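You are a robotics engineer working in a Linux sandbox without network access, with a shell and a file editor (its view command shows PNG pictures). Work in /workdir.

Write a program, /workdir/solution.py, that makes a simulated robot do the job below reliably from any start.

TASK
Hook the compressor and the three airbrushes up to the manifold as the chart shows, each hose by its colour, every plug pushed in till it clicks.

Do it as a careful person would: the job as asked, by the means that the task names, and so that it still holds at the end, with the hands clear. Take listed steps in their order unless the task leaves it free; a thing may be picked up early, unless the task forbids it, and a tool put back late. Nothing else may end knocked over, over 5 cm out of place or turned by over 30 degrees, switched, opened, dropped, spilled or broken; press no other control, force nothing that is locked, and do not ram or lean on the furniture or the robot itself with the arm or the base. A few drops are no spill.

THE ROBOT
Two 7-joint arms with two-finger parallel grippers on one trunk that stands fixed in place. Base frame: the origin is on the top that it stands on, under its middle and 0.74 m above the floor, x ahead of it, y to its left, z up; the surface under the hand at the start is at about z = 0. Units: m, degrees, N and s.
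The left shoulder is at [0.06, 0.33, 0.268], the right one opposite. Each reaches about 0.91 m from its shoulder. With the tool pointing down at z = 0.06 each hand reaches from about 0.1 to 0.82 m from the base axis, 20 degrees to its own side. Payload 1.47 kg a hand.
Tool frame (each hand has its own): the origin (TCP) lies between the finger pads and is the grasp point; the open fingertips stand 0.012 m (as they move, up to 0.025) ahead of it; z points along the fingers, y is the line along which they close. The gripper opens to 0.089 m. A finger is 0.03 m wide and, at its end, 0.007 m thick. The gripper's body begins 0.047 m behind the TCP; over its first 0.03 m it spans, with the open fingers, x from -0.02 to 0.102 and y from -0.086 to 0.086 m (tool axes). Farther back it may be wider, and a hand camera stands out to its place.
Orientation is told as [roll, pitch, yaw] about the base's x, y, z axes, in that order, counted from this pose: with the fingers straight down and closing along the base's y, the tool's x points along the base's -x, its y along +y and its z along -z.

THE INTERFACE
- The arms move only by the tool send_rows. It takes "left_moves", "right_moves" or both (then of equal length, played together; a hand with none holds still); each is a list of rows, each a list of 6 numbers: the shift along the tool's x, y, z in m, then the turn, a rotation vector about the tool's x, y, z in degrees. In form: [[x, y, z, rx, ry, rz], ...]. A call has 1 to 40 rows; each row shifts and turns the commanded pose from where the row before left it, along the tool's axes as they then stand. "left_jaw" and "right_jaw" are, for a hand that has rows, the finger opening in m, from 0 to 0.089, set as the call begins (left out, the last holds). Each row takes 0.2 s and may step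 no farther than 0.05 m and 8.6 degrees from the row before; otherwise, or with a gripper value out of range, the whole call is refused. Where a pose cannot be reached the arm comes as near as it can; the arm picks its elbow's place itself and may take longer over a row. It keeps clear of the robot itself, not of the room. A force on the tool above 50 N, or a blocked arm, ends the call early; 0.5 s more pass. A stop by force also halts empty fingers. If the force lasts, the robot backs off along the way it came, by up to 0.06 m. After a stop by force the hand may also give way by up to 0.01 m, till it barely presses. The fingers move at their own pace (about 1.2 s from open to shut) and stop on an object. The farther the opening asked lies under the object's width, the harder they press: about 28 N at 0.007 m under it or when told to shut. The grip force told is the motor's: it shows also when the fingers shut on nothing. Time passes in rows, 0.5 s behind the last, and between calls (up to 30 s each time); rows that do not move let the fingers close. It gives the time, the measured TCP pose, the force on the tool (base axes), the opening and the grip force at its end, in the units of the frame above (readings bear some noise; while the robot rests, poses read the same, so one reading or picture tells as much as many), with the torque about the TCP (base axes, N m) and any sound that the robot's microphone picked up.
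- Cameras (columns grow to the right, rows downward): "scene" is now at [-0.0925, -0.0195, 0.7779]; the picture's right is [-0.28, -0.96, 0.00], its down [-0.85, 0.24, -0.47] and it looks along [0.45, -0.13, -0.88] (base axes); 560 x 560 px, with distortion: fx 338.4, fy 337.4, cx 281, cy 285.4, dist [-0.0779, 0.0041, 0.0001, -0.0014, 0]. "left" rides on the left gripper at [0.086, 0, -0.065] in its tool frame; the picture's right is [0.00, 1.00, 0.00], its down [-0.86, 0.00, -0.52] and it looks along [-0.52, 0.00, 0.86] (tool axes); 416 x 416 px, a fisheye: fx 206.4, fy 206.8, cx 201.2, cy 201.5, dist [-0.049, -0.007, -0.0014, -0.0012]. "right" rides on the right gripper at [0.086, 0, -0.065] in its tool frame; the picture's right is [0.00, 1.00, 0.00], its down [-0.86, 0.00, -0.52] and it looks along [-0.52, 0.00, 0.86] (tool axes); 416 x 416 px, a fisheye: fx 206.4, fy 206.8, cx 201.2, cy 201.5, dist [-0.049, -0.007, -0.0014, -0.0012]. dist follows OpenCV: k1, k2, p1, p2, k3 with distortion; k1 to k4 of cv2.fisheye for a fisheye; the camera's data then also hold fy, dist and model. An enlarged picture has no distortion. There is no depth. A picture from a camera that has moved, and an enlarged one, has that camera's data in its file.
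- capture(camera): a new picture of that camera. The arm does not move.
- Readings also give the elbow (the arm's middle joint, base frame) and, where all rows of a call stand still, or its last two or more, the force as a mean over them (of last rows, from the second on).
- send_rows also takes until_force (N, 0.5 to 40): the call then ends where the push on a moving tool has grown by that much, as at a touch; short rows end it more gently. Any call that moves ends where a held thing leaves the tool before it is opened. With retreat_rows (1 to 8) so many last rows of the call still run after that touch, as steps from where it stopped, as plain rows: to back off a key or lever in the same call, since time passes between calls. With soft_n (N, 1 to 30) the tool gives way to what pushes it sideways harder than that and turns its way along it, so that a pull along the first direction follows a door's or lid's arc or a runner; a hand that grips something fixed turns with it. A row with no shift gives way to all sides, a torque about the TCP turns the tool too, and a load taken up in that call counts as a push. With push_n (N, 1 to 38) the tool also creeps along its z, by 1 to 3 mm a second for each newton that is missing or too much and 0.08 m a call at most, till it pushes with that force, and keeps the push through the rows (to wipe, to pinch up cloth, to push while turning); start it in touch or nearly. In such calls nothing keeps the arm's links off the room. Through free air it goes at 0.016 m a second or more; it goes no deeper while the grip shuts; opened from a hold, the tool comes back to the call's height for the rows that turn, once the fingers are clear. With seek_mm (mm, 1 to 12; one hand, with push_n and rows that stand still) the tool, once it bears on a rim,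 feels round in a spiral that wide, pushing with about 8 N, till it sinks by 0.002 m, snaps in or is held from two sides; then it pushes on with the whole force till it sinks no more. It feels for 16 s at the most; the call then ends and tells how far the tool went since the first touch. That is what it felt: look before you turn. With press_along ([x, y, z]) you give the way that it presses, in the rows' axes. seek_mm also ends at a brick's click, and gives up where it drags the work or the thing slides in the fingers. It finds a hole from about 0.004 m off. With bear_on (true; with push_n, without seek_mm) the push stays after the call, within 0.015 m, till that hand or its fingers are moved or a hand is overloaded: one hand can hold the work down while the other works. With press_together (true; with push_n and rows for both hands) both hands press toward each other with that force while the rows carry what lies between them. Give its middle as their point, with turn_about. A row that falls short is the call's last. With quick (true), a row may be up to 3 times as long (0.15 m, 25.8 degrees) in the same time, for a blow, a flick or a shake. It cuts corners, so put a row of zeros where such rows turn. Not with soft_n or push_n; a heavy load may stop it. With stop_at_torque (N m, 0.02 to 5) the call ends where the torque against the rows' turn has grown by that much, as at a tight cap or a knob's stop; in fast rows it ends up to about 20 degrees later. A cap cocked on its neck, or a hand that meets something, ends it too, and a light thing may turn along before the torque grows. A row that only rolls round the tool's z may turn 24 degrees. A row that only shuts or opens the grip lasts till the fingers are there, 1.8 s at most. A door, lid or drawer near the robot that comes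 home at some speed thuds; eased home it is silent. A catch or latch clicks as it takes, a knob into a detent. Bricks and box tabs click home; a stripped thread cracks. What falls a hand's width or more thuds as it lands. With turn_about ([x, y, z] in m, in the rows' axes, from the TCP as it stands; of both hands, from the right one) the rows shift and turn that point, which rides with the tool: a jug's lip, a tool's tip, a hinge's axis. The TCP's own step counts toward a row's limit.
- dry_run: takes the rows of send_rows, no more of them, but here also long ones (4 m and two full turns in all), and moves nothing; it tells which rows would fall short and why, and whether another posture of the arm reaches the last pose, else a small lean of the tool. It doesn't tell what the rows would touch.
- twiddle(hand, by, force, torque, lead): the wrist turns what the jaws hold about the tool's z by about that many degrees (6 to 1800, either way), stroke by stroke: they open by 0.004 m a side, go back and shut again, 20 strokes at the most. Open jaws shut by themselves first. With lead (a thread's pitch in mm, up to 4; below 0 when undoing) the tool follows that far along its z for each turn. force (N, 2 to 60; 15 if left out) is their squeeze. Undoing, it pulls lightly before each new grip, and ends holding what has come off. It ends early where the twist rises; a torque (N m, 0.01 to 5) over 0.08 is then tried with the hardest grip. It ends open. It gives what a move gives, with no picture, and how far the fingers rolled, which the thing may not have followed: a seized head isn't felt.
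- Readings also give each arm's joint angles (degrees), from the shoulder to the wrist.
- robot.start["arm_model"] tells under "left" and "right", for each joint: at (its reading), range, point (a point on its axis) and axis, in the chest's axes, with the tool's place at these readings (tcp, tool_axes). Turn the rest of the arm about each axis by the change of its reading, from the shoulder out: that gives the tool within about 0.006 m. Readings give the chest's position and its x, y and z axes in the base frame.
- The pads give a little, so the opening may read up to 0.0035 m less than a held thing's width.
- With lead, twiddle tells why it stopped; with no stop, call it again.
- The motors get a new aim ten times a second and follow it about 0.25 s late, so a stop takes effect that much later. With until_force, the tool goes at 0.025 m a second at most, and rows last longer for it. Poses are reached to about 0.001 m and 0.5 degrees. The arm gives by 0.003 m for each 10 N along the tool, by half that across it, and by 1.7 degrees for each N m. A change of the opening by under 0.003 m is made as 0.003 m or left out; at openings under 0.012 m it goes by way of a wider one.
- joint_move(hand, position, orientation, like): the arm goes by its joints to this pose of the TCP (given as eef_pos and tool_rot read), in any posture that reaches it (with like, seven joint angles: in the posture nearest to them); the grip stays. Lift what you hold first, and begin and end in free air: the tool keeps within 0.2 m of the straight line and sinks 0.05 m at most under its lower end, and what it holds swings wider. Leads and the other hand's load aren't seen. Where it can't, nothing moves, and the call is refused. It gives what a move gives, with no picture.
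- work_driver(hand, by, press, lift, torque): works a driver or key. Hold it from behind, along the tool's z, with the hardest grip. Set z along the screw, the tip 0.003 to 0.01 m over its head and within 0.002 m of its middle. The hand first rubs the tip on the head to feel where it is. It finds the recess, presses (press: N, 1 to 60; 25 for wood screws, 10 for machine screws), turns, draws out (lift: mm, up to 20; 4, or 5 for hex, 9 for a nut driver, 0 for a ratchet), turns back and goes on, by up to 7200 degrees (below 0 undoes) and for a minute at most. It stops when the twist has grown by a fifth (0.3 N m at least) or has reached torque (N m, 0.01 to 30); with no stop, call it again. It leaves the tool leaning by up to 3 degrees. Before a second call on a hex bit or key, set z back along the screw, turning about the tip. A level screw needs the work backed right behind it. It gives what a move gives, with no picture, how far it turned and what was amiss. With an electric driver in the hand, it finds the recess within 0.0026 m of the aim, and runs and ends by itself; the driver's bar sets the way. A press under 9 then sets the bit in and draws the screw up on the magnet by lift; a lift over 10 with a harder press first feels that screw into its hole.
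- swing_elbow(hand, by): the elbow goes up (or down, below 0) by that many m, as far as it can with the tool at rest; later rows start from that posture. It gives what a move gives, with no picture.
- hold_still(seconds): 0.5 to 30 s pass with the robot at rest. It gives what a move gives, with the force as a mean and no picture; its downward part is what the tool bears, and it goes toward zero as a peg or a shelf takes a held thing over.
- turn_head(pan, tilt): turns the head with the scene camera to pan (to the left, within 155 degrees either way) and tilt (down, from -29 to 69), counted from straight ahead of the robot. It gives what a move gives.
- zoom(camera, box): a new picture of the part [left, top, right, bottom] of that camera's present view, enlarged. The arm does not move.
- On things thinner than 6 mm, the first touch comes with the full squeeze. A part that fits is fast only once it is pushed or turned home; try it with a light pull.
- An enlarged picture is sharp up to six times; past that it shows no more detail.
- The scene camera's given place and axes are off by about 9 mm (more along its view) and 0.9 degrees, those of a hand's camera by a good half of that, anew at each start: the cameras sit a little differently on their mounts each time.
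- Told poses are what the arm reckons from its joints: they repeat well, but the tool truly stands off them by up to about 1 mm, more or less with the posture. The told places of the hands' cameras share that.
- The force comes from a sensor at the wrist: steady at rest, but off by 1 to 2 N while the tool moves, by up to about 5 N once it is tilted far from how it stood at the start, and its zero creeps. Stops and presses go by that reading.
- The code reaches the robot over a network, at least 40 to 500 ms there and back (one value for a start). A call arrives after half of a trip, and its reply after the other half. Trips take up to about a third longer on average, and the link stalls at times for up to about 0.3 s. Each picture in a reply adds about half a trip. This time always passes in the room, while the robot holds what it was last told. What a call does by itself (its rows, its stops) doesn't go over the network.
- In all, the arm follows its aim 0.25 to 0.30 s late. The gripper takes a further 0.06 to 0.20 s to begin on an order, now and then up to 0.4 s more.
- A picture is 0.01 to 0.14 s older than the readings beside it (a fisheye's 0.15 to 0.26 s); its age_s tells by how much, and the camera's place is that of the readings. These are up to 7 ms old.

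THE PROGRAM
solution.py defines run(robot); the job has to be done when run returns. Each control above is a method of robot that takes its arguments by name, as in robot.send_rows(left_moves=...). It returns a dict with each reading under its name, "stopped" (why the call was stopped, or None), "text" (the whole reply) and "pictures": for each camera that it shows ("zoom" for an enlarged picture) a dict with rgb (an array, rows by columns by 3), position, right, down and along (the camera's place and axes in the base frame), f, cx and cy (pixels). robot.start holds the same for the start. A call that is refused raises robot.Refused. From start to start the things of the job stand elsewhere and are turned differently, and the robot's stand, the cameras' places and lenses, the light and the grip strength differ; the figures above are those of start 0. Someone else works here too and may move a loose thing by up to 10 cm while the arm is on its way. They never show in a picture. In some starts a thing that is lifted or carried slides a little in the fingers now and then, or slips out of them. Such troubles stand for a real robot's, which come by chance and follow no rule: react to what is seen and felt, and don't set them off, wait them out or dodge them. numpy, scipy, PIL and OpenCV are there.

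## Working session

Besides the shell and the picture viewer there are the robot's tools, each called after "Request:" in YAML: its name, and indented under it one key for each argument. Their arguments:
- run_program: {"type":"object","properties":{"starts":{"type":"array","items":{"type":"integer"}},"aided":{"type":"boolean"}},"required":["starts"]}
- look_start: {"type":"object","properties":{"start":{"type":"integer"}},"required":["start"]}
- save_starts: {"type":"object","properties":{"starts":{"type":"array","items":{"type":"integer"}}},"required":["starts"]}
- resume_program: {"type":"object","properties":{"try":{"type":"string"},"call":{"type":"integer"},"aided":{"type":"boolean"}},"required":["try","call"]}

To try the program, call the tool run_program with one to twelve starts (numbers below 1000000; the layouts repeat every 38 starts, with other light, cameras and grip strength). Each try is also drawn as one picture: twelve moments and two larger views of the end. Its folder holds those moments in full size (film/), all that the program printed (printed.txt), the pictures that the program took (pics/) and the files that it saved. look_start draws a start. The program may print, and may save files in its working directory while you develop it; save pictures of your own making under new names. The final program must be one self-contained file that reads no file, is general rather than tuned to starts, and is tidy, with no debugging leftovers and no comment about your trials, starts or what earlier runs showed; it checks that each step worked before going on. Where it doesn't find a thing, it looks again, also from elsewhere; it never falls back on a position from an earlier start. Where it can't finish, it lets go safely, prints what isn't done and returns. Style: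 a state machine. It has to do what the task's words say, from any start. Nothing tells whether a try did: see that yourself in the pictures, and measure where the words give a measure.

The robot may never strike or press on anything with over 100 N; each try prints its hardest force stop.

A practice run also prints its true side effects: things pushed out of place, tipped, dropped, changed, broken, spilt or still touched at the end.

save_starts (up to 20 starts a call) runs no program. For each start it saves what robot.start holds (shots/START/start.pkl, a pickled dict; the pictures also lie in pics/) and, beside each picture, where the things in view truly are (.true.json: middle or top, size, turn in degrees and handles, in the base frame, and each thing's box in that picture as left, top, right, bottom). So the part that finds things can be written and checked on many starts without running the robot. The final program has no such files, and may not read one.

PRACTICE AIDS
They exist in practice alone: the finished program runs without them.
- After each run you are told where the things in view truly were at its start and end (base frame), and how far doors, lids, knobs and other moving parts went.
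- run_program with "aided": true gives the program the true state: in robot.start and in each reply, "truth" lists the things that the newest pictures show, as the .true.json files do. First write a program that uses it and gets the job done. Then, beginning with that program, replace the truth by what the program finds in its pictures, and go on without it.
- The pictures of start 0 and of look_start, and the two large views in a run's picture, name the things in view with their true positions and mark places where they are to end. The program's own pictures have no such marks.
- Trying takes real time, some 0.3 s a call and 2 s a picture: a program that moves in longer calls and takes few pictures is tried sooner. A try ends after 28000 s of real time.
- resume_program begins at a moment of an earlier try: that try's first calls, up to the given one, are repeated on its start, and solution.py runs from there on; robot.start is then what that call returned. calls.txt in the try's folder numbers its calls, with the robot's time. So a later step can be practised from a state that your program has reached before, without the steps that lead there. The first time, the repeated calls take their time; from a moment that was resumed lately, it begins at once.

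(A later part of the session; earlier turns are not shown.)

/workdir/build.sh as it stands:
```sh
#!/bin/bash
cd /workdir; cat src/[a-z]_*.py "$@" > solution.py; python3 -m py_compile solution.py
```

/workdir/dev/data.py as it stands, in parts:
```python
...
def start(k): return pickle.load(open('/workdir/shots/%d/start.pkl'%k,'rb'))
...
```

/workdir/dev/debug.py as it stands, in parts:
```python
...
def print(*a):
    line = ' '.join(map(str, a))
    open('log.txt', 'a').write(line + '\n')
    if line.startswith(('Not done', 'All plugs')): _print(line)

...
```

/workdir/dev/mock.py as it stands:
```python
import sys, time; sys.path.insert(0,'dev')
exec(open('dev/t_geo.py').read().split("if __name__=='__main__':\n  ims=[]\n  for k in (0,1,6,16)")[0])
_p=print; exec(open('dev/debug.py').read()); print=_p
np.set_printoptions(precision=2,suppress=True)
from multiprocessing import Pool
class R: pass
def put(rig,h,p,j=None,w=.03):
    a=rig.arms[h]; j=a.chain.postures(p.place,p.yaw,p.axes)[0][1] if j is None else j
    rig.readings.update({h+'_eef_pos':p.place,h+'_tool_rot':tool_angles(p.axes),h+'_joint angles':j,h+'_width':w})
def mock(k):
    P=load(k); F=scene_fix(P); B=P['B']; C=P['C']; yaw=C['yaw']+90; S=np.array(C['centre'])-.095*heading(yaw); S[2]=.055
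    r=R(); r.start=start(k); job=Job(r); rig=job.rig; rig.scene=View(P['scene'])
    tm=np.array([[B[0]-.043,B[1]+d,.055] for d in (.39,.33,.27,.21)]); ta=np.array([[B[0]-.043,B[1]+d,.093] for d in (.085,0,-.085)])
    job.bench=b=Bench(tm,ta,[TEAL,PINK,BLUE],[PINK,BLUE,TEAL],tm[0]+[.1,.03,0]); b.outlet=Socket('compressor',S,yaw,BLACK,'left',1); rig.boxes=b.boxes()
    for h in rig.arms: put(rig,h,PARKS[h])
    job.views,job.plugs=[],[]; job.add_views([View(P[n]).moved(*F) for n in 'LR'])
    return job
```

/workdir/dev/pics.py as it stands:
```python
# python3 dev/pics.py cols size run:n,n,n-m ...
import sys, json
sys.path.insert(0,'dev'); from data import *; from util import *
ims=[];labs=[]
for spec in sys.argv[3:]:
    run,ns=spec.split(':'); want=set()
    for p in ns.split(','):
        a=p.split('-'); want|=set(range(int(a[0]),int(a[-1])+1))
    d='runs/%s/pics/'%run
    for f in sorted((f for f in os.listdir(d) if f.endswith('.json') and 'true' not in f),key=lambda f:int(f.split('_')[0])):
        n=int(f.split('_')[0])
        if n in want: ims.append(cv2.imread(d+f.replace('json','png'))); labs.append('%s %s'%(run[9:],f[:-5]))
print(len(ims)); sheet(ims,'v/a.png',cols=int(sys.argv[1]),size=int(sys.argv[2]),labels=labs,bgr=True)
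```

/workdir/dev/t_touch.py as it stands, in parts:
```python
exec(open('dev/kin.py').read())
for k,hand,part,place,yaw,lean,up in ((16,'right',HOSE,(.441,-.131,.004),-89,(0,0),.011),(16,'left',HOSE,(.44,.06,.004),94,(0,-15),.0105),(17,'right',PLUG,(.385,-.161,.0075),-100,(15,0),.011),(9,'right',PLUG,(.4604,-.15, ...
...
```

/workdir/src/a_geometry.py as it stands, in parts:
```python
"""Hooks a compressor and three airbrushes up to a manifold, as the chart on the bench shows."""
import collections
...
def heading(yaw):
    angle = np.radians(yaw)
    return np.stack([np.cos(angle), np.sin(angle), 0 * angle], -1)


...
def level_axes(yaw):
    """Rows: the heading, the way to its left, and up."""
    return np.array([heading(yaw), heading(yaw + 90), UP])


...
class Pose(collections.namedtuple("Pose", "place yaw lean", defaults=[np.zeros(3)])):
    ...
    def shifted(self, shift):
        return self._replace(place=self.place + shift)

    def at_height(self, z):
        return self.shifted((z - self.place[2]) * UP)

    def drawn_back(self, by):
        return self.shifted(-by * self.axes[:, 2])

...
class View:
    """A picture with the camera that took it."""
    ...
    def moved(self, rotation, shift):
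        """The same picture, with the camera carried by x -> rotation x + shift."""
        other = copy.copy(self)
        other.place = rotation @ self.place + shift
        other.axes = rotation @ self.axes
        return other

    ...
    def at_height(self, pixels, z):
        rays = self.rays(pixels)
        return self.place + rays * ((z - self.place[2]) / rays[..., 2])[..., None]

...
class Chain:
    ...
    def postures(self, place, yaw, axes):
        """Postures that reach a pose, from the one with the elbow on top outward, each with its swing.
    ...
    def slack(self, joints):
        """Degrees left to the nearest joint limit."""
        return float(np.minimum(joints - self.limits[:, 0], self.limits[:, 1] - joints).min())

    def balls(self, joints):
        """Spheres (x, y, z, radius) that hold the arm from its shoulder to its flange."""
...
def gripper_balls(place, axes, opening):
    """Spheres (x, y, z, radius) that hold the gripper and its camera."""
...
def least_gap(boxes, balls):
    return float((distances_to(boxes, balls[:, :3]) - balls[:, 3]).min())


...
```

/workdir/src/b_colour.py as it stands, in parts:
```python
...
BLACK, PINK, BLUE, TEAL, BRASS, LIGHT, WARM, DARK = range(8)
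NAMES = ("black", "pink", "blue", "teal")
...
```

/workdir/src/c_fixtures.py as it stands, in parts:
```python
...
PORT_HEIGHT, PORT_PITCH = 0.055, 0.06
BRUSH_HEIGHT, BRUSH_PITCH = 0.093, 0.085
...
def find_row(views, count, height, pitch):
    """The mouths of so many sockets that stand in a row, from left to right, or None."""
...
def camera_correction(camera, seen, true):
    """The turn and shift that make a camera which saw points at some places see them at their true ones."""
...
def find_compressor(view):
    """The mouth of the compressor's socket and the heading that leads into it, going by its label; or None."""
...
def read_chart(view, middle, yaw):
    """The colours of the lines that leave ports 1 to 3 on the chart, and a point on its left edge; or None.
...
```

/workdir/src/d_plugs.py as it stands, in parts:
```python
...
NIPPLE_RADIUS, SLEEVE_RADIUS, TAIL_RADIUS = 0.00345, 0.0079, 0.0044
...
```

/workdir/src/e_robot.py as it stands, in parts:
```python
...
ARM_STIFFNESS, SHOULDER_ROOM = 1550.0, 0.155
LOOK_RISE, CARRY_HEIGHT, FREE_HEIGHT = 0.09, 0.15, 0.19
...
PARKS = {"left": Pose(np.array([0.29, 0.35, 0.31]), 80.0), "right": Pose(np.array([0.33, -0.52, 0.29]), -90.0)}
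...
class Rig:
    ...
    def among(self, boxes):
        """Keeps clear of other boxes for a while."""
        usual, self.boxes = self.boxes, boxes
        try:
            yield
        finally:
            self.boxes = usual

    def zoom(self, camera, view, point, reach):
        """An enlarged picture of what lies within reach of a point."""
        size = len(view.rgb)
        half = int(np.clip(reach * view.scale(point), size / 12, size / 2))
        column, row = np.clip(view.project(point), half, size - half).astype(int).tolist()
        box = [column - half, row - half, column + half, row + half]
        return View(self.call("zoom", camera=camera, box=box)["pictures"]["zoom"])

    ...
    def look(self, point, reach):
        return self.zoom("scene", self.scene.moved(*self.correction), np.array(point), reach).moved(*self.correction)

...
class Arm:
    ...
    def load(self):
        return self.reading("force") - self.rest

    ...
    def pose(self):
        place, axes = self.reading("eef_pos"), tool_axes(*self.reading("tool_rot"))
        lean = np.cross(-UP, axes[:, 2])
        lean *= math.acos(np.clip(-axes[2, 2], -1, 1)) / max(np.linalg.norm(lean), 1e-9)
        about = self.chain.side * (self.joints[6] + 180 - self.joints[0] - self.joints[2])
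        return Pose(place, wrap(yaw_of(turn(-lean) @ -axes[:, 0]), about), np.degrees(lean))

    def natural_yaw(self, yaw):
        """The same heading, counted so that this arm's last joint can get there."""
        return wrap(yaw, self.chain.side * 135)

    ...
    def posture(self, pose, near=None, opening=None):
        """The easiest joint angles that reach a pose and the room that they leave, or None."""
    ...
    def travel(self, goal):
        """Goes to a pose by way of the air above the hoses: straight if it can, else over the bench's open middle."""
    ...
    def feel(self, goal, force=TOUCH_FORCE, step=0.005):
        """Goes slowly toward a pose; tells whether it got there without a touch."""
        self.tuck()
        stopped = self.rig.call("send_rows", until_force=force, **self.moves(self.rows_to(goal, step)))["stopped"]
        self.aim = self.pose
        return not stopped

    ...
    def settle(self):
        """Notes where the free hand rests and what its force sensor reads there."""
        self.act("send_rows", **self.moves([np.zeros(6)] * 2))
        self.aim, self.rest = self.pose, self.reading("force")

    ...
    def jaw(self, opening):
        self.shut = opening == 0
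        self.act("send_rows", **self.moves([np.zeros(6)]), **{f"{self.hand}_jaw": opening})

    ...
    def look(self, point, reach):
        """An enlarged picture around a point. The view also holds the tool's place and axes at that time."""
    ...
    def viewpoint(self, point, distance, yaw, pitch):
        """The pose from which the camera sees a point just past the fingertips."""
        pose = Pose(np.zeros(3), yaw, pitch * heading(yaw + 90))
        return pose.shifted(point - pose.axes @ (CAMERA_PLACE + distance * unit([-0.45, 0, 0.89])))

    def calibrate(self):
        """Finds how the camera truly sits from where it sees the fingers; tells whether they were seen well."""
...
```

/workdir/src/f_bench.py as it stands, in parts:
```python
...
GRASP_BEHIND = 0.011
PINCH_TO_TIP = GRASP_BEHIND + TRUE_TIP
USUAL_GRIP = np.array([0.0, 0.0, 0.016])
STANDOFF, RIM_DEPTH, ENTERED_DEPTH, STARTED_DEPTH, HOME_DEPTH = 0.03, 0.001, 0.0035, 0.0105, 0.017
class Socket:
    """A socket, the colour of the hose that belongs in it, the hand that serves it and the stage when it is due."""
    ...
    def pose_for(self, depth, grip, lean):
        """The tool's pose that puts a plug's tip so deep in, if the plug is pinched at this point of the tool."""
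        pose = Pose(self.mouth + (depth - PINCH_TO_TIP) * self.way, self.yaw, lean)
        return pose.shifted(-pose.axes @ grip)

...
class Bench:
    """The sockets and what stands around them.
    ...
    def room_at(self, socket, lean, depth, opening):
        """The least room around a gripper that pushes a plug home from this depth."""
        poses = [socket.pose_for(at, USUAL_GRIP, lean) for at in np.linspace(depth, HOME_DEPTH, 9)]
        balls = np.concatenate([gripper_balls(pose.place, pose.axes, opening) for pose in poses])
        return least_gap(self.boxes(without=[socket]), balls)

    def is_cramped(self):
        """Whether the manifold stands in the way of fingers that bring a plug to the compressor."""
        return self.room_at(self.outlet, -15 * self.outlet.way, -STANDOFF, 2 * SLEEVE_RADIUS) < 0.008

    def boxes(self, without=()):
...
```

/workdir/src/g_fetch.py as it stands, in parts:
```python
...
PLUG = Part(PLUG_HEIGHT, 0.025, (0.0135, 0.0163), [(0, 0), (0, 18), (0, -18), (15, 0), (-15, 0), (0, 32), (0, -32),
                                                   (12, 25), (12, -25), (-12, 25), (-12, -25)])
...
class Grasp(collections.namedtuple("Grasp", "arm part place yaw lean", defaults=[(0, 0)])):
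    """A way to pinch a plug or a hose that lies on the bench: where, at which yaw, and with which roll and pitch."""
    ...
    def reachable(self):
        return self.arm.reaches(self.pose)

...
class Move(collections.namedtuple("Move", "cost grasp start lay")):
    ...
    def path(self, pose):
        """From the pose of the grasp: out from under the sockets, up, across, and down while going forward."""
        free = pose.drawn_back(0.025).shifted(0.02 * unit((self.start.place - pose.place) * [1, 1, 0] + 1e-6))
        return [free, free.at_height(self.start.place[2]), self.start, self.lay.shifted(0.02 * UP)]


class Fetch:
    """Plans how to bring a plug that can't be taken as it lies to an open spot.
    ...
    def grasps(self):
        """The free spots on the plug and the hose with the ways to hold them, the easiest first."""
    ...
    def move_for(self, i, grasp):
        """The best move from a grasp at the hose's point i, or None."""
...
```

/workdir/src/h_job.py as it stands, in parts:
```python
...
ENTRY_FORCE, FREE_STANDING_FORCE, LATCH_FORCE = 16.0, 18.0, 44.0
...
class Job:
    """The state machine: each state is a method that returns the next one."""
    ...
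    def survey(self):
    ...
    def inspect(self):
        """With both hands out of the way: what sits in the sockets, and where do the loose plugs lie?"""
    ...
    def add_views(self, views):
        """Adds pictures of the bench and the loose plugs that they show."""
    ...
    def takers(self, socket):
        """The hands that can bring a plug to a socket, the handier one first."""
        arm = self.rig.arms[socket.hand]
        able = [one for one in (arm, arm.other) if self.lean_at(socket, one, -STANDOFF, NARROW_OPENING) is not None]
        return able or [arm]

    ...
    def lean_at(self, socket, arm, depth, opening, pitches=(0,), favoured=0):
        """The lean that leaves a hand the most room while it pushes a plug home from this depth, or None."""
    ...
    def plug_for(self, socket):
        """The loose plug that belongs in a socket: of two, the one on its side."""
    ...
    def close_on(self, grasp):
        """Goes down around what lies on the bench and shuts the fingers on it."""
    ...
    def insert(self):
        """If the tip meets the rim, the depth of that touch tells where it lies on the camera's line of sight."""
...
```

View /workdir/v/a.png

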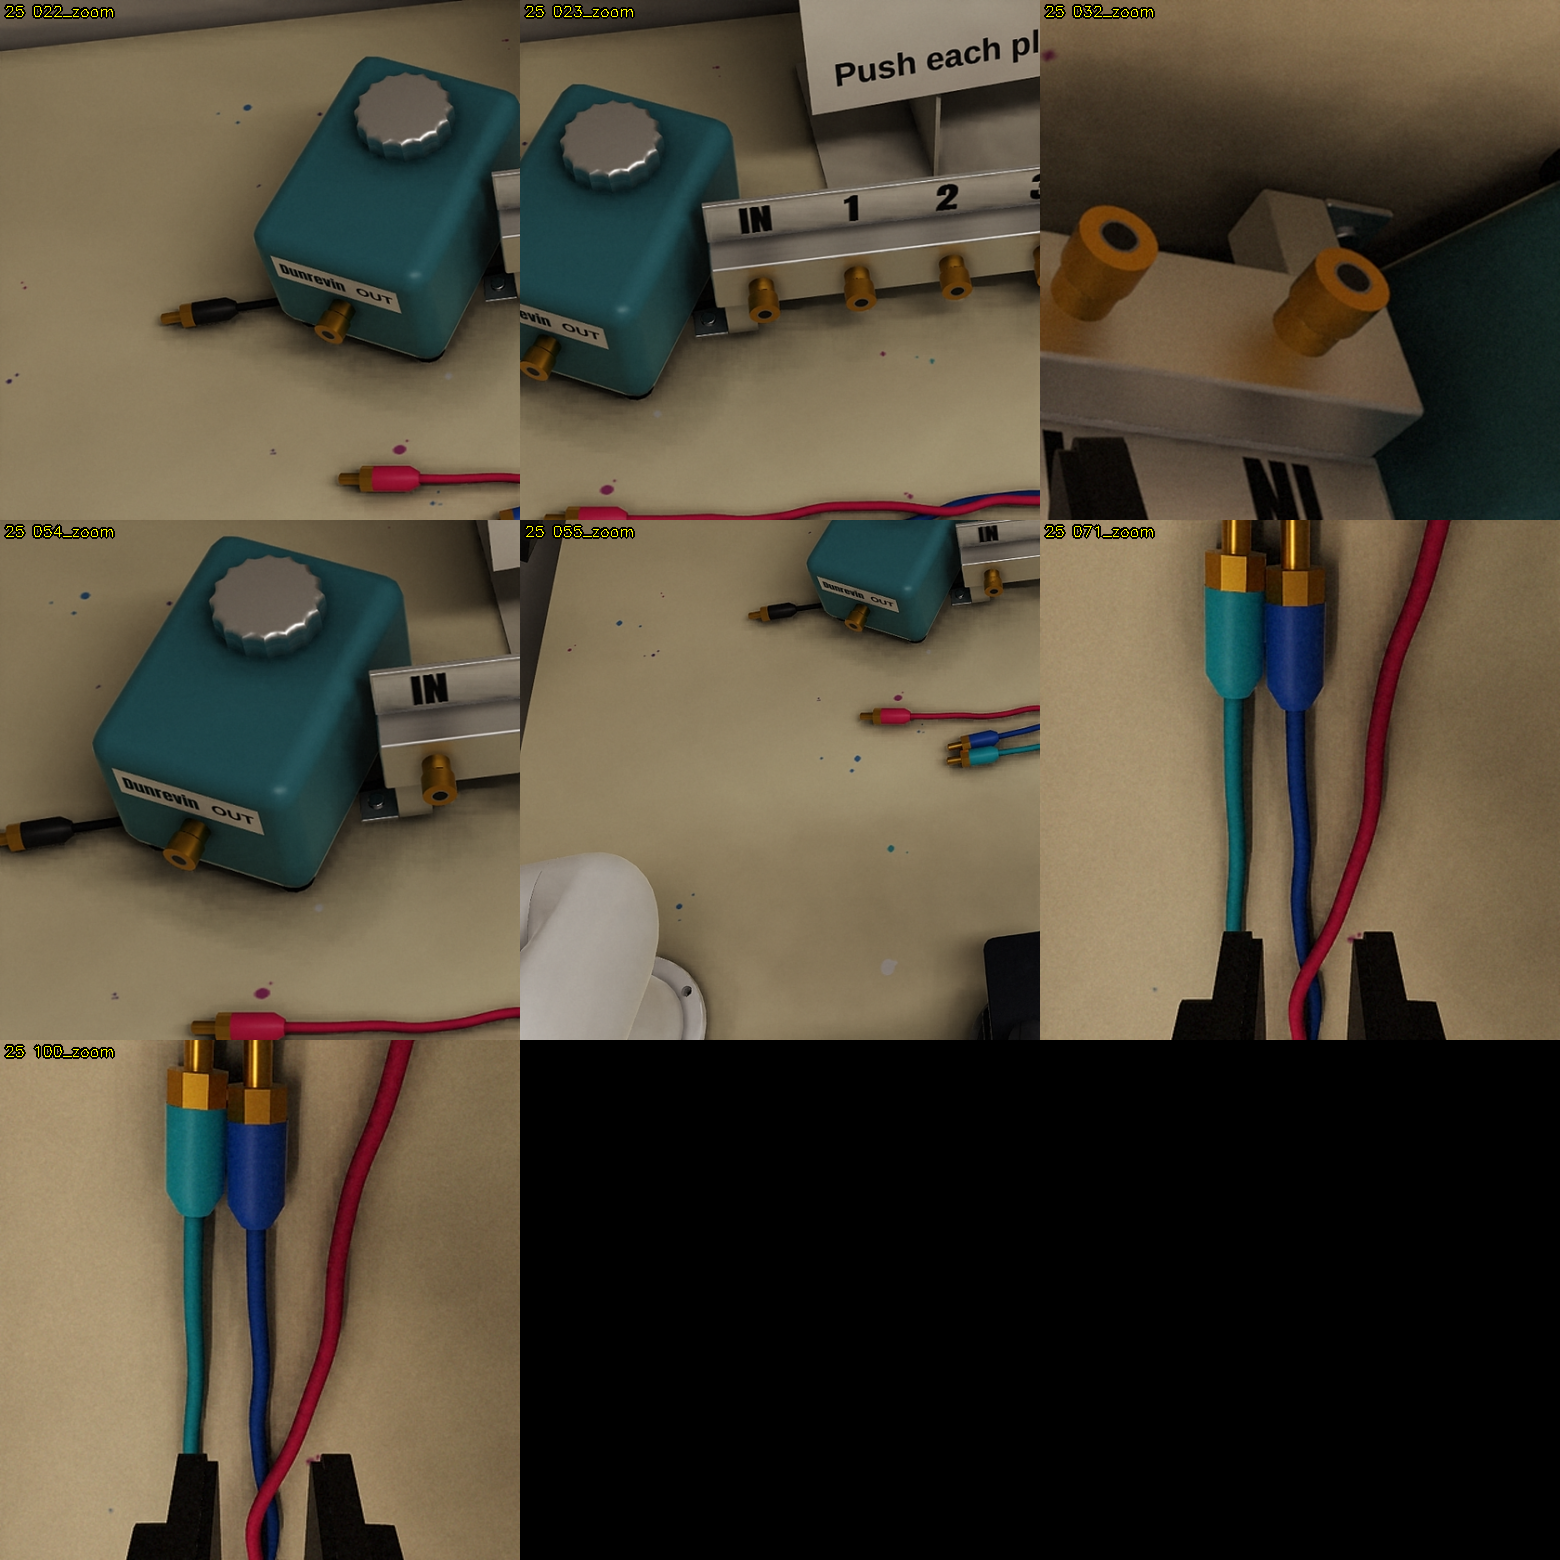

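```bash
cd /workdir && cat > dev/replay.py <<'EOF'
# rebuilds a Job from a run's pictures by replaying calibrate/survey/inspect against the saved pictures
exec(open('dev/kin.py').read())
import json
def pics_of(run):
    d='runs/%s/pics/'%run
    fs=sorted((f for f in os.listdir(d) if f.endswith('.json') and 'true' not in f),key=lambda f:int(f.split('_')[0]))
    return d,fs
def load_pic(d,f):
    j=json.load(open(d+f)); j['rgb']=cv2.imread(d+f.replace('json','png'))[:,:,::-1].copy(); return j
def from_run(run,k,B):
    d,fs=pics_of(run)
    r=R(); r.start=start(k); job=Job(r); rig=job.rig
    scenes=[i for i,f in enumerate(fs) if 'scene' in f]
    rig.scene=View(load_pic(d,fs[scenes[1]])); tiles=[View(load_pic(d,f)) for f in fs[scenes[1]+1:scenes[1]+5]]
    tm=np.array([[B[0]-.043,B[1]+x,.055] for x in (.39,.33,.27,.21)]); ta=np.array([[B[0]-.043,B[1]+x,.093] for x in (.085,0,-.085)])
    seen=np.r_[find_row(tiles,4,PORT_HEIGHT,PORT_PITCH),find_row(tiles,3,BRUSH_HEIGHT,BRUSH_PITCH)]
    rig.correction=camera_correction(tiles[0].place,seen,np.r_[tm,ta])
    V=lambda i: View(load_pic(d,fs[i])).moved(*rig.correction)
    chart=read_chart(V(scenes[2]-1),(tm[-1]+ta[0])/2,0.)
    job.bench=b=Bench(tm,ta,chart[0],[PINK,BLUE,TEAL],chart[1])
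    b.outlet=Socket('compressor',*find_compressor(V(scenes[2]+1)),BLACK,'left',1); rig.boxes=b.boxes()
    for h in rig.arms: put(rig,h,PARKS[h])
    job.views,job.plugs=[],[]; job.add_views([V(scenes[2]+i) for i in (2,3,4)])
    return job
EOF
cat > dev/t23.py <<'EOF'
exec(open('dev/replay.py').read())
job=from_run('042_start23',23,(.518,-.355)); b=job.bench; s=b.outlet; arm=job.left
print(s.mouth, s.yaw, b.chart_edge, b.fixed[0].mouth, b.is_cramped(), arm.chain.shoulder)
with job.rig.among(b.boxes(without=[s])):
  for roll in (0,8,-8,15,-15,22,-22):
    lean=np.array([roll,0,0])@level_axes(s.yaw)
    first,last=(s.pose_for(at,USUAL_GRIP,lean) for at in (-STANDOFF,HOME_DEPTH))
    out=[]
    for p in (first,last,first.drawn_back(.06),last.shifted(LATCH_FORCE/ARM_STIFFNESS*s.way)):
        hand=gripper_balls(p.place,p.axes,.0163); ps=arm.chain.postures(p.place,p.yaw,p.axes)
        out.append('h%.3f n%d %s'%(least_gap(job.rig.boxes,hand),len(ps),'' if not ps else 'sl%.0f el%.0f r%.3f'%(arm.chain.slack(ps[0][1]),ps[0][1][3],least_gap(job.rig.boxes,arm.chain.balls(ps[0][1])))))
    print(roll,out)
print(job.lean_at(s,job.right,-STANDOFF,.0163), job.takers(s)[0].hand)
EOF
python3 dev/t23.py
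```

```text
[0.54 0.1  0.06] 22.229743472104396 [ 0.61 -0.    0.11] [0.48 0.04 0.06] True [0.06 0.33 0.27]
0 ['h-0.006 n9 sl49 el122 r0.066', 'h-0.012 n9 sl44 el115 r0.060', 'h0.019 n9 sl49 el119 r0.097', 'h-0.005 n9 sl42 el110 r0.060']
8 ['h-0.007 n10 sl54 el114 r0.055', 'h-0.014 n8 sl51 el107 r0.037', 'h0.016 n10 sl54 el110 r0.074', 'h-0.005 n8 sl48 el103 r0.038']
-8 ['h-0.004 n10 sl39 el129 r0.071', 'h-0.007 n10 sl35 el122 r0.067', 'h0.022 n10 sl40 el128 r0.119', 'h-0.005 n9 sl33 el117 r0.065']
15 ['h-0.007 n9 sl58 el107 r0.040', 'h-0.012 n8 sl54 el100 r0.017', 'h0.013 n9 sl57 el101 r0.055', 'h-0.005 n8 sl52 el95 r0.008']
-15 ['h-0.004 n10 sl26 el133 r0.075', 'h-0.004 n10 sl23 el126 r0.068', 'h0.027 n10 sl30 el134 r0.122', 'h-0.005 n10 sl21 el121 r0.061']
22 ['h-0.008 n9 sl60 el100 r0.026', 'h-0.011 n8 sl56 el92 r-0.002', 'h0.010 n9 sl59 el91 r0.040', 'h-0.005 n7 sl54 el87 r-0.018']
-22 ['h-0.004 n9 sl7 el136 r0.081', 'h0.002 n9 sl6 el129 r0.062', 'h0.032 n9 sl15 el139 r0.125', 'h-0.005 n9 sl5 el124 r0.054']
None left
```

```bash
cd /workdir && cat > dev/t23.py <<'EOF'
exec(open('dev/replay.py').read())
np.set_printoptions(precision=4)
job=from_run('042_start23',23,(.518,-.355)); b=job.bench; s=b.outlet; arm=job.left
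d,fs=pics_of('042_start23'); sc=[i for i,f in enumerate(fs) if 'scene' in f][2:]
for i in sc[:8]+sc[-1:]:
    s.mouth,s.yaw=find_compressor(View(load_pic(d,fs[i+1])).moved(*job.rig.correction)); print(fs[i],s.mouth,round(s.yaw,1),round(b.room_at(s,-15*s.way,-STANDOFF,2*SLEEVE_RADIUS),4))
with job.rig.among(b.boxes(without=[s])):
  for roll in (0,-8,-15,-22):
    lean=np.array([roll,0,0])@level_axes(s.yaw)
    first,last=(s.pose_for(at,USUAL_GRIP,lean) for at in (-STANDOFF,HOME_DEPTH))
    out=[]
    for p in (first,last,first.drawn_back(.06),last.shifted(LATCH_FORCE/ARM_STIFFNESS*s.way)):
        hand=gripper_balls(p.place,p.axes,.0163); ps=arm.chain.postures(p.place,p.yaw,p.axes)
        out.append('h%.3f n%d %s'%(least_gap(job.rig.boxes,hand),len(ps),'' if not ps else 'sl%.0f el%.0f r%.3f'%(arm.chain.slack(ps[0][1]),ps[0][1][3],least_gap(job.rig.boxes,arm.chain.balls(ps[0][1])))))
    print(roll,out)
print([f for f in fs[sc[0]:sc[5]] if 'scene' in f])
EOF
python3 dev/t23.py; sed -n 95,190p runs/042_start23/calls.txt | tr '\n' ';' | sed 's/ s / /g'
```

```text
046_scene.json [0.5447 0.0967 0.055 ] 22.2 -0.004
082_scene.json [0.5447 0.0967 0.055 ] 22.2 -0.004
136_scene.json [0.5447 0.0967 0.055 ] 22.2 -0.0041
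158_scene.json [0.5443 0.0976 0.055 ] 21.9 -0.004
179_scene.json [0.5437 0.0989 0.055 ] 21.4 -0.0033
184_scene.json [0.5437 0.0989 0.055 ] 21.4 -0.0033
208_scene.json [0.5437 0.0989 0.055 ] 21.4 -0.0034
213_scene.json [0.5437 0.0989 0.055 ] 21.4 -0.0034
1850_scene.json [0.5437 0.0989 0.055 ] 21.4 -0.0034
0 ['h-0.004 n9 sl48 el123 r0.067', 'h-0.011 n9 sl43 el116 r0.063', 'h0.020 n9 sl48 el120 r0.100', 'h-0.005 n9 sl41 el111 r0.062']
-8 ['h-0.003 n10 sl38 el129 r0.072', 'h-0.007 n10 sl34 el122 r0.068', 'h0.024 n10 sl39 el128 r0.119', 'h-0.005 n9 sl32 el117 r0.065']
-15 ['h-0.002 n10 sl25 el134 r0.077', 'h-0.003 n10 sl21 el126 r0.068', 'h0.029 n10 sl29 el134 r0.123', 'h-0.005 n10 sl20 el121 r0.061']
-22 ['h-0.002 n9 sl6 el136 r0.083', 'h0.004 n9 sl5 el129 r0.062', 'h0.034 n9 sl14 el139 r0.126', 'h-0.005 n9 sl4 el124 r0.054']
['046_scene.json', '082_scene.json', '136_scene.json', '158_scene.json', '179_scene.json']
95 155.8 send_rows;96 156.9 send_rows;97 158.1 send_rows;98 159.2 send_rows;99 160.3 send_rows;100 161.7 send_rows;101 163.1 send_rows;102 164.6 send_rows;103 165.9 send_rows;104 167.3 send_rows;105 170.4 send_rows;106 177.2 send_rows;107 178.6 send_rows;108 180.1 joint_move;109 182.1 joint_move;110 183.5 joint_move;111 185.0 joint_move;112 185.2 capture;113 185.5 zoom;114 186.1 zoom;115 186.4 zoom;116 186.7 zoom;117 189.3 send_rows;118 190.9 joint_move;119 193.4 joint_move;120 194.6 swing_elbow;121 201.3 send_rows;122 205.5 send_rows;123 206.9 swing_elbow;124 207.9 send_rows;125 211.0 send_rows;126 212.4 swing_elbow;127 219.7 send_rows;128 221.2 send_rows;129 223.2 joint_move;130 224.8 joint_move;131 225.0 capture;132 225.3 zoom;133 225.8 zoom;134 226.1 zoom;135 226.4 zoom;136 228.6 send_rows;137 230.3 joint_move;138 232.9 joint_move;139 234.0 swing_elbow;140 240.7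 send_rows;141 244.9 send_rows;142 246.3 swing_elbow;143 247.3 send_rows;144 250.4 send_rows;145 251.8 swing_elbow;146 259.1 send_rows;147 260.6 send_rows;148 262.6 joint_move;149 264.3 joint_move;150 264.5 capture;151 264.9 zoom;152 265.5 zoom;153 265.8 zoom;154 266.1 zoom;155 267.7 capture;156 268.1 zoom;157 268.6 zoom;158 268.9 zoom;159 269.2 zoom;160 272.9 send_rows;161 274.4 joint_move;162 278.1 send_rows;163 278.3 zoom;164 281.1 send_rows;165 284.0 send_rows;166 285.6 send_rows;167 287.8 send_rows;168 290.8 send_rows;169 292.5 send_rows;170 295.8 send_rows;171 297.4 send_rows;172 298.7 send_rows;173 301.9 send_rows;174 310.2 send_rows;175 311.6 send_rows;176 313.1 joint_move;177 313.3 capture;178 313.6 zoom;179 314.2 zoom;180 314.5 zoom;181 314.8 zoom;182 316.5 capture;183 316.8 zoom;184 317.3 zoom;185 317.6 zoom;186 317.9 zoom;187 321.7 send_rows;188 323.2 joint_move;189 326.9 send_rows;190 327.2 zoom;
```

```bash
cd /workdir && cp solution.py old/solution_042.py && cat > solution.py <<'EOF'
import numpy as np
from scipy.spatial.transform import Rotation
def axes(r): return Rotation.from_euler('xyz', r, degrees=True).as_matrix() @ np.diag([-1.,1,-1])
def show(r):
    print(r['left_eef_pos'], r['left_tool_rot'], 'F', r['left_force'], r['left_width'], (r.get('stopped') or '')[:20])
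def run(robot):
    r = robot.start; show(r); robot.capture(camera='left')
    a = np.radians(112.2)
    for i in range(8):
        d = axes(r['left_tool_rot']).T @ (0.002 * np.array([np.cos(a), np.sin(a), 0]))
        r = robot.send_rows(left_moves=[list(d) + [0, 0, 0]] * 2 + [[0] * 6], until_force=25); show(r)
        if i in (2, 5): robot.zoom(camera='left', box=[120, 140, 280, 300])
EOF
python3 - <<'EOF'
import json,glob,numpy as np
for k in range(26):
    T={}
    for f in glob.glob('shots/%d/pics/*.true.json'%k):
        d=json.load(open(f)); d=d if isinstance(d,list) else d.get('things',d)
        for t in d: T.setdefault(t['name'],{})[str(t['centre'])]=t
    B=None
    for n,o in (('blue airbrush',0),('pink airbrush',-.085),('teal airbrush',.085)):
        if n in T: B=np.array(list(T[n].values())[0]['centre'][:2])+[0,o]
    if B is None: print(k,'?'); continue
    out='%2d'%k
    for c in ('black','pink','blue','teal'):
        P=sorted([t['centre'][:2] for t in T.get(c+' hose plug',{}).values()],key=lambda p:-p[1])
        out+=' %s '%c[:2]+' '.join('%4d,%4d'%tuple(np.round((p-B)*1000)) for p in P)
    print(out)
EOF
```

```text
 0 bl  -64, 547 -317, 198 pi -169, 526  -99, -62 bl  -73, 360 -177,-220 te -283, 594 -249, -92
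 1 bl -134, 599  -43, 163 pi  -88, 440 -118,-156 bl -219, 609 -143,  18 te -241, 510 -355,-167
 2 bl -116, 600 -151, 155 pi  -96, 415  -70,-180 bl -235, 501 -216, -95 te -350, 621 -261, -59
 3 bl  -88, 487 -126,  43 pi -156, 494 -140,-102 bl -166, 589 -201,  -6 te -237, 579 -248,-107
 4 bl -107, 607  -65, 163 pi -159, 469 -107,-118 bl -220, 592 -186,   0 te -230, 686 -303,   4
 5 bl -145, 644  -75, 204 pi -212, 592  -99,   7 bl -221, 499 -170, -95 te -264, 628 -344, -54
 6 bl  -56, 580  -92, 135 pi  -42, 436 -148,-135 bl  -96, 434  -98,-143 te -160, 577 -278, -99
 7 bl  -14, 504  -85,  63 pi  -60, 614 -157,  26 bl -121, 424 -182,-160 te -186, 565 -280,-115
 8 bl  -63, 622 -144, 184 pi  -62, 509  -75, -87 bl  -73, 428 -153,-163 te -305, 486 -260,-199
 9 bl  -48, 589  -58, 144 pi -187, 637 -166,  41 bl -327, 584 -216,   8 te -258, 595 -294, -89
10 bl  -92, 614  -36, 172 pi  -60, 496 -141, -94 bl -238, 431 -194,-164 te -304, 674 -346, -11
11 bl  -87, 600  -47, 156 pi  -90, 503 -133, -83 bl -181, 563  -79, -20 te -285, 688 -318,   3
12 bl -104, 603  -72, 158 pi -145, 593 -131,  -3 bl -201, 418 -152,-176 te -267, 464 -237,-221
13 bl -117, 498  -88,  52 pi -345, 337 -105,-163 bl -173, 556 -152, -19 te -129, 636 -261, -33
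14 bl -133, 448 -132,  16 pi -187, 535 -111, -48 bl  -70, 450 -173,-136 te -224, 607 -341, -69
15 bl  -34, 484  -89,  41 pi  -37, 566 -141, -21 bl -201, 432 -189,-164 te -301, 602 -325, -84
16 bl -100, 566 -137, 121 pi  -81, 421  -64,-175 bl -176, 539 -261, -48 te -267, 513 -224,-171
17 bl  -21, 524  -85,  82 pi -153, 533 -150, -63 bl -216, 425 -177,-169 te -251, 492 -258,-194
18 bl  -91, 517 -117,  72 pi -167, 495 -160,-101 bl -245, 460 -226,-136 te -279, 539 -310,-147
19 bl -126, 496  -86,  53 pi  -54, 402 -110,-183 bl -225, 514 -144, -77 te -247, 641 -270, -45
20 bl -152, 630  -93, 191 pi  -95, 604 -155,  12 bl -212, 503 -199, -93 te -324, 478 -248,-204
21 bl  -91, 599  -65, 154 pi -131, 612 -166,  24 bl -190, 515 -140, -58 te -262, 487 -249,-199
22 bl  -65, 659  -94, 214 pi -134, 594 -186,   0 bl -243, 461 -187,-132 te -146, 660 -280,  -3
23 bl -170, 615  -61, 183 pi -120, 634 -192,  45 bl -202, 398 -213,-197 te -200, 477 -139,-206
24 bl -126, 453 -129,   7 pi  -55, 573  -91, -22 bl -220, 461 -150,-131 te -314, 566 -320,-120
25 bl   -3, 628   23, 184 pi -144, 512  -71, -64 bl -184, 428 -167,-167 te -200, 430 -204,-256
```

Request:
resume_program:
  try: "042_start23"
  call: 121
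  aided: true

```text
start 23: the program ran to its end; ended at 214 s after 11 calls; force stops 0; side effects: air pump is still touched; picture: runs/044_start23/film.png
truly, at the start (base frame, m): black airbrush hose middle [0.4, 0.043, 0.005]; black hose plug middle [0.348, 0.26, 0.007], turned 13.0 degrees; black hose plug middle [0.457, -0.172, 0.007], turned 14.0 degrees; pink airbrush hose middle [0.37, -0.017, 0.004]; pink hose plug middle [0.398, 0.279, 0.007], turned -1.0 degrees; pink hose plug middle [0.326, -0.31, 0.008], turned -23.0 degrees; blue airbrush hose middle [0.311, -0.254, 0.004]; blue hose plug middle [0.316, 0.043, 0.007], turned 0.0 degrees; blue hose plug middle [0.305, -0.552, 0.007], turned -1.0 degrees; teal airbrush hose middle [0.35, -0.22, 0.003]; teal hose plug middle [0.318, 0.122, 0.007], turned 9.0 degrees; teal hose plug middle [0.379, -0.561, 0.007], turned 5.0 degrees; pink airbrush middle [0.518, -0.27, 0.103], turned -90.0 degrees; blue airbrush middle [0.518, -0.355, 0.103], turned -90.0 degrees; teal airbrush middle [0.518, -0.44, 0.103], turned -90.0 degrees; hook-up chart middle [0.651, -0.214, 0.188], turned -90.0 degrees
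truly, at the end (base frame, m): black airbrush hose middle [0.338, 0.151, 0.021]; black hose plug middle [0.373, 0.345, 0.008], turned 150.0 degrees; black hose plug middle [0.464, 0.035, 0.055], turned 90.0 degrees; pink airbrush hose middle [0.367, -0.016, 0.004]; pink hose plug middle [0.398, 0.28, 0.007], turned -3.0 degrees; pink hose plug middle [0.335, -0.312, 0.008], turned -13.0 degrees; blue airbrush hose middle [0.308, -0.254, 0.004]; blue hose plug middle [0.316, 0.044, 0.007], turned -3.0 degrees; blue hose plug middle [0.305, -0.552, 0.007], turned -1.0 degrees; teal airbrush hose middle [0.348, -0.22, 0.003]; teal hose plug middle [0.319, 0.122, 0.007], turned 7.0 degrees; teal hose plug middle [0.379, -0.561, 0.007], turned 5.0 degrees; bench compressor middle [0.633, 0.134, 0.061], turned -69.0 degrees; teal airbrush middle [0.518, -0.44, 0.103], turned -90.0 degrees; blue airbrush middle [0.518, -0.355, 0.103], turned -90.0 degrees; hook-up chart middle [0.651, -0.214, 0.188], turned -90.0 degrees
[0.5414, 0.105, 0.0667] [-35.0, 0.1, 22.0] F [0.1, 0.4, -0.4] 0.0335 
[0.54, 0.1083, 0.0673] [-35.0, 0.0, 21.9] F [0.0, -0.1, -0.3] 0.0335 
[0.5384, 0.1112, 0.0672] [-35.0, 0.0, 21.9] F [0.1, 0.0, -0.5] 0.0335 
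[0.5372, 0.1141, 0.0671] [-35.1, 0.0, 21.9] F [0.6, -1.9, 0.2] 0.0341 
[0.5368, 0.1156, 0.0681] [-35.3, -0.1, 21.8] F [3.7, -7.3, 0.6] 0.0347 
[0.5355, 0.1182, 0.0696] [-35.5, -0.2, 21.7] F [3.4, -8.3, 2.7] 0.0353 
[0.5347, 0.1221, 0.0717] [-35.8, -0.3, 21.7] F [3.2, -7.6, 6.5] 0.0357 
[0.5336, 0.1259, 0.0725] [-35.9, -0.4, 21.7] F [2.0, -6.3, 8.4] 0.036 
[0.5306, 0.1342, 0.0703] [-35.5, -0.1, 22.0] F [-0.5, -0.2, 6.6] 0.0347
```

```bash
cd /workdir && ./build.sh && cat > dev/t25.py <<'EOF'
exec(open('dev/replay.py').read())
np.set_printoptions(precision=3)
job=from_run('042_start25',25,(.468,-.405)); b=job.bench; s=b.outlet
print(s.mouth,s.yaw,b.is_cramped()); print([(NAMES[p.colour],p.place[:2],round(p.yaw)) for p in job.plugs])
p=job.plug_for(s); f=Fetch(job.rig,b,s,job.takers(s),job.views,p,None); print(f.points[:,:2].T, f.yaws)
G=f.grasps(); print(len(G))
for c,i,g in G:
    if g.reachable(): print(round(c,2),i,g.arm.hand,round(g.yaw),g.lean,round(g.arm.posture(g.pose)[1],3), f.move_for(i,g) is not None)
EOF
python3 dev/t25.py; ls runs | tail -3
```

```text
[0.404 0.127 0.055] -27.999938424317552 False
[('blue', array([0.285, 0.024]), 95), ('pink', array([0.325, 0.106]), 81), ('black', array([0.466, 0.219]), 92), ('teal', array([0.269, 0.026]), 92), ('pink', array([ 0.397, -0.469]), -62), ('blue', array([ 0.301, -0.572]), -93), ('teal', array([ 0.264, -0.661]), -89)]
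[[0.466 0.466 0.467 0.468 0.469 0.468 0.464 0.46  0.454 0.45  0.446 0.443 0.439 0.435 0.43  0.426 0.423 0.419 0.416 0.413 0.41  0.408]
 [0.219 0.211 0.203 0.196 0.188 0.18  0.173 0.166 0.16  0.154 0.146 0.139 0.132 0.125 0.118 0.112 0.104 0.097 0.09  0.083 0.075 0.067]] [451.573 451.573 459.573 459.573 455.573 439.573 423.573 415.573 407.573 415.573 423.573 423.573 419.573 419.573 419.573 419.573 423.573 423.573 423.573 427.573 431.573 435.573]
0
042_start24
042_start25
044_start23
```

```bash
cd /workdir && ls runs/044_start23/pics | grep png; python3 - <<'EOF'
import json,glob,sys
sys.path.insert(0,'dev')
import numpy as np
# hand-camera pictures that may show the compressor's feet
for f in sorted(glob.glob('runs/042_start2[0-4]/pics/*zoom.json')):
    j=json.load(open(f)); p=j['position']
    if p[2]<.2 and j['along'][2]>-.8: print(f,np.round(p,2),np.round(j['along'],2))
EOF
```

```text
151_left.png
155_zoom.png
159_zoom.png
runs/042_start20/pics/448_zoom.json [0.31 0.02 0.16] [-0.33 -0.63 -0.7 ]
runs/042_start23/pics/1401_zoom.json [0.34 0.15 0.16] [ 0.21  0.69 -0.69]
runs/042_start23/pics/1589_zoom.json [0.29 0.07 0.16] [ 0.2   0.69 -0.7 ]
runs/042_start23/pics/499_zoom.json [0.25 0.08 0.16] [ 0.2   0.69 -0.69]
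runs/042_start23/pics/721_zoom.json [0.25 0.12 0.16] [-0.08  0.71 -0.7 ]
runs/042_start23/pics/793_zoom.json [0.31 0.17 0.16] [ 0.17  0.7  -0.69]
runs/042_start23/pics/875_zoom.json [0.32 0.07 0.16] [ 0.2   0.69 -0.7 ]
runs/042_start24/pics/411_zoom.json [0.24 0.16 0.13] [-0.14  0.83 -0.54]
```

```bash
cd /workdir && cat > dev/t25.py <<'EOF'
exec(open('dev/replay.py').read())
np.set_printoptions(precision=3)
job=from_run('042_start25',25,(.468,-.405)); b=job.bench; s=b.outlet
p=job.plug_for(s); place=p.place-GRASP_BEHIND*heading(p.yaw)
print([a.chain.limits[6] for a in job.rig.arms.values()])
for arm,flip,lean in itertools.product(job.rig.arms.values(),(0,180),PLUG.leans):
    g=Grasp(arm,PLUG,place,arm.natural_yaw(p.yaw+flip),lean)
    if g.reachable(): 
        print(arm.hand,round(g.yaw),lean,round(arm.posture(g.pose)[1],3),[bool(arm.posture(g.pose.shifted(d*heading(p.yaw)))) for d in (.1,.2,.25,.3,.35)])
for arm in job.left,job.right:
  with job.rig.among(b.boxes(without=[s,'compressor'])):
    for roll in (0,15,-15,30,-30):
        q=s.pose_for(PINCH_TO_TIP,np.array([0,0,.008]),roll*s.way); f=arm.posture(q); print(arm.hand,roll,f and round(f[1],3),end='; ')
EOF
python3 dev/t25.py; python3 dev/pics.py 2 500 044_start23:151-159 042_start24:411
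```

```text
[array([-175.,  175.]), array([-175.,  175.])]
left 92 (0, 32) 0.007 [True, False, False, False, False]
left 92 (12, 25) 0.004 [True, False, False, False, False]
left 92 (-12, 25) 0.002 [True, False, False, False, False]
left 272 (0, 0) 0.007 [True, True, False, False, False]
left 272 (0, -18) 0.015 [True, True, False, False, False]
left 272 (15, 0) 0.01 [True, True, False, False, False]
left 272 (-15, 0) 0.018 [True, True, False, False, False]
left 272 (0, -32) 0.014 [True, False, False, False, False]
left 272 (12, -25) 0.014 [True, False, False, False, False]
left 272 (-12, -25) 0.015 [True, False, False, False, False]
right -88 (0, 0) 0.007 [False, False, False, False, False]
right -88 (15, 0) 0.01 [True, False, False, False, False]
left 0 0.045; left 15 0.075; left -15 None; left 30 0.07; left -30 None; right 0 0.075; right 15 0.067; right -15 0.076; right 30 0.048; right -30 0.078; 4
```

```bash
cd /workdir && cat > dev/p25.py <<'EOF'

def run(robot):
    job = Job(robot); job.calibrate(); job.survey(); job.inspect()
    b = job.bench; s = job.socket = b.outlet; arm = job.arm = job.left; rig = job.rig
    p = job.plug_for(s)
    # a low look at the underside, from the front left
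    for yaw in (140, 185):
        try:
            spot = s.mouth + np.array([0.04, 0.04, -0.05]) @ level_axes(s.yaw)
            arm.travel(arm.viewpoint(spot, 0.2, yaw - 150, -30)); arm.look(spot, 0.08)
        except Setback as e: print(e)
    g = Grasp(arm, PLUG, p.place - GRASP_BEHIND * heading(p.yaw), arm.natural_yaw(p.yaw + 180), (0, -18))
    arm.jaw(0.025); arm.travel(g.pose.drawn_back(LOOK_RISE)); arm.look(g.place, 0.07)
    job.close_on(g); arm.settle()
    for i in range(12):
        ok = arm.feel(arm.pose.shifted(0.025 * heading(115)).at_height(g.pose.place[2] + 0.004), 10)
        print(ok, arm.pose.place.round(3), arm.load.round(1))
        if not ok: break
    rig.look(s.mouth + [0.06, 0, 0], 0.2); arm.look(s.mouth + [0.06, 0.03, -0.05], 0.1)
    r = job.right
    r.travel(r.viewpoint(np.array([0.49, -0.01, 0.0]), 0.25, -30, -5)); r.look(np.array([0.49, -0.01, 0.0]), 0.08)
    r.travel(r.viewpoint(np.array([0.47, 0.0, 0.0]), 0.22, -150, 10)); r.look(np.array([0.47, 0.0, 0.0]), 0.08)
EOF
./build.sh dev/p25.py
```

```text
(no output)
```

Request:
run_program:
  starts: [25]
  aided: true

```text
start 25: the program crashed; ended at 115 s after 83 calls; force stops 0; side effects: air black hose a is still touched; picture: runs/045_start25/film.png
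truly, at the start (base frame, m): black hose plug middle [0.465, 0.223, 0.007], turned 3.0 degrees; black hose plug middle [0.491, -0.221, 0.007], turned -2.0 degrees; pink airbrush hose middle [0.322, -0.187, 0.006]; pink hose plug middle [0.324, 0.107, 0.007], turned -8.0 degrees; pink hose plug middle [0.397, -0.469, 0.007], turned 27.0 degrees; blue airbrush hose middle [0.301, -0.274, 0.004]; blue hose plug middle [0.284, 0.023, 0.007], turned 6.0 degrees; blue hose plug middle [0.301, -0.572, 0.007], turned 0.0 degrees; teal airbrush hose middle [0.268, -0.318, 0.003]; teal hose plug middle [0.268, 0.025, 0.007], turned 2.0 degrees; teal hose plug middle [0.264, -0.661, 0.007], turned -1.0 degrees; teal airbrush middle [0.468, -0.49, 0.103], turned -90.0 degrees; blue airbrush middle [0.468, -0.405, 0.103], turned -90.0 degrees; pink airbrush middle [0.468, -0.32, 0.103], turned -90.0 degrees; hook-up chart middle [0.627, -0.265, 0.188], turned -86.0 degrees; bench compressor middle [0.488, 0.084, 0.061], turned -118.0 degrees
truly, at the end (base frame, m): black airbrush hose middle [0.48, 0.003, 0.005]; black hose plug middle [0.46, 0.225, 0.008], turned 3.0 degrees; pink airbrush hose middle [0.322, -0.187, 0.006]; pink hose plug middle [0.324, 0.107, 0.007], turned -8.0 degrees; pink hose plug middle [0.397, -0.469, 0.007], turned 27.0 degrees; blue airbrush hose middle [0.301, -0.274, 0.004]; blue hose plug middle [0.284, 0.023, 0.007], turned 6.0 degrees; blue hose plug middle [0.301, -0.572, 0.007], turned 0.0 degrees; teal airbrush hose middle [0.268, -0.318, 0.003]; teal hose plug middle [0.268, 0.025, 0.007], turned 2.0 degrees; teal hose plug middle [0.264, -0.661, 0.007], turned -1.0 degrees; bench compressor middle [0.488, 0.084, 0.061], turned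 -118.0 degrees; hook-up chart middle [0.627, -0.265, 0.188], turned -86.0 degrees; pink airbrush middle [0.468, -0.32, 0.103], turned -90.0 degrees; blue airbrush middle [0.468, -0.405, 0.103], turned -90.0 degrees
the left arm finds no way
False [0.46  0.208 0.03 ] [ 0.2 -0.8 -0.5]
Traceback (most recent call last):
  File "solution.py", line 1977, in run
    r.travel(r.viewpoint(np.array([0.47, 0.0, 0.0]), 0.22, -150, 10)); r.look(np.array([0.47, 0.0, 0.0]), 0.08)
    ~~~~~~~~^^^^^^^^^^^^^^^^^^^^^^^^^^^^^^^^^^^^^^^^^^^^^^^^^^^^^^^^^
  File "solution.py", line 894, in travel
    self.follow([leaving, *detour, arriving, goal] for detour in detours)
    ~~~~~~~~~~~^^^^^^^^^^^^^^^^^^^^^^^^^^^^^^^^^^^^^^^^^^^^^^^^^^^^^^^^^^
  File "solution.py", line 914, in follow
    raise Setback(f"the {self.hand} arm finds no way")
<run_path>.Setback: the right arm finds no way
```

```bash
cd /workdir && ls runs/045_start25/pics | grep png | tail -8 | tr '\n' ' '; python3 dev/pics.py 3 520 045_start25:62-200
```

```text
061_zoom.png 062_zoom.png 063_zoom.png 069_zoom.png 084_zoom.png 092_zoom.png 093_zoom.png 101_zoom.png 7
```

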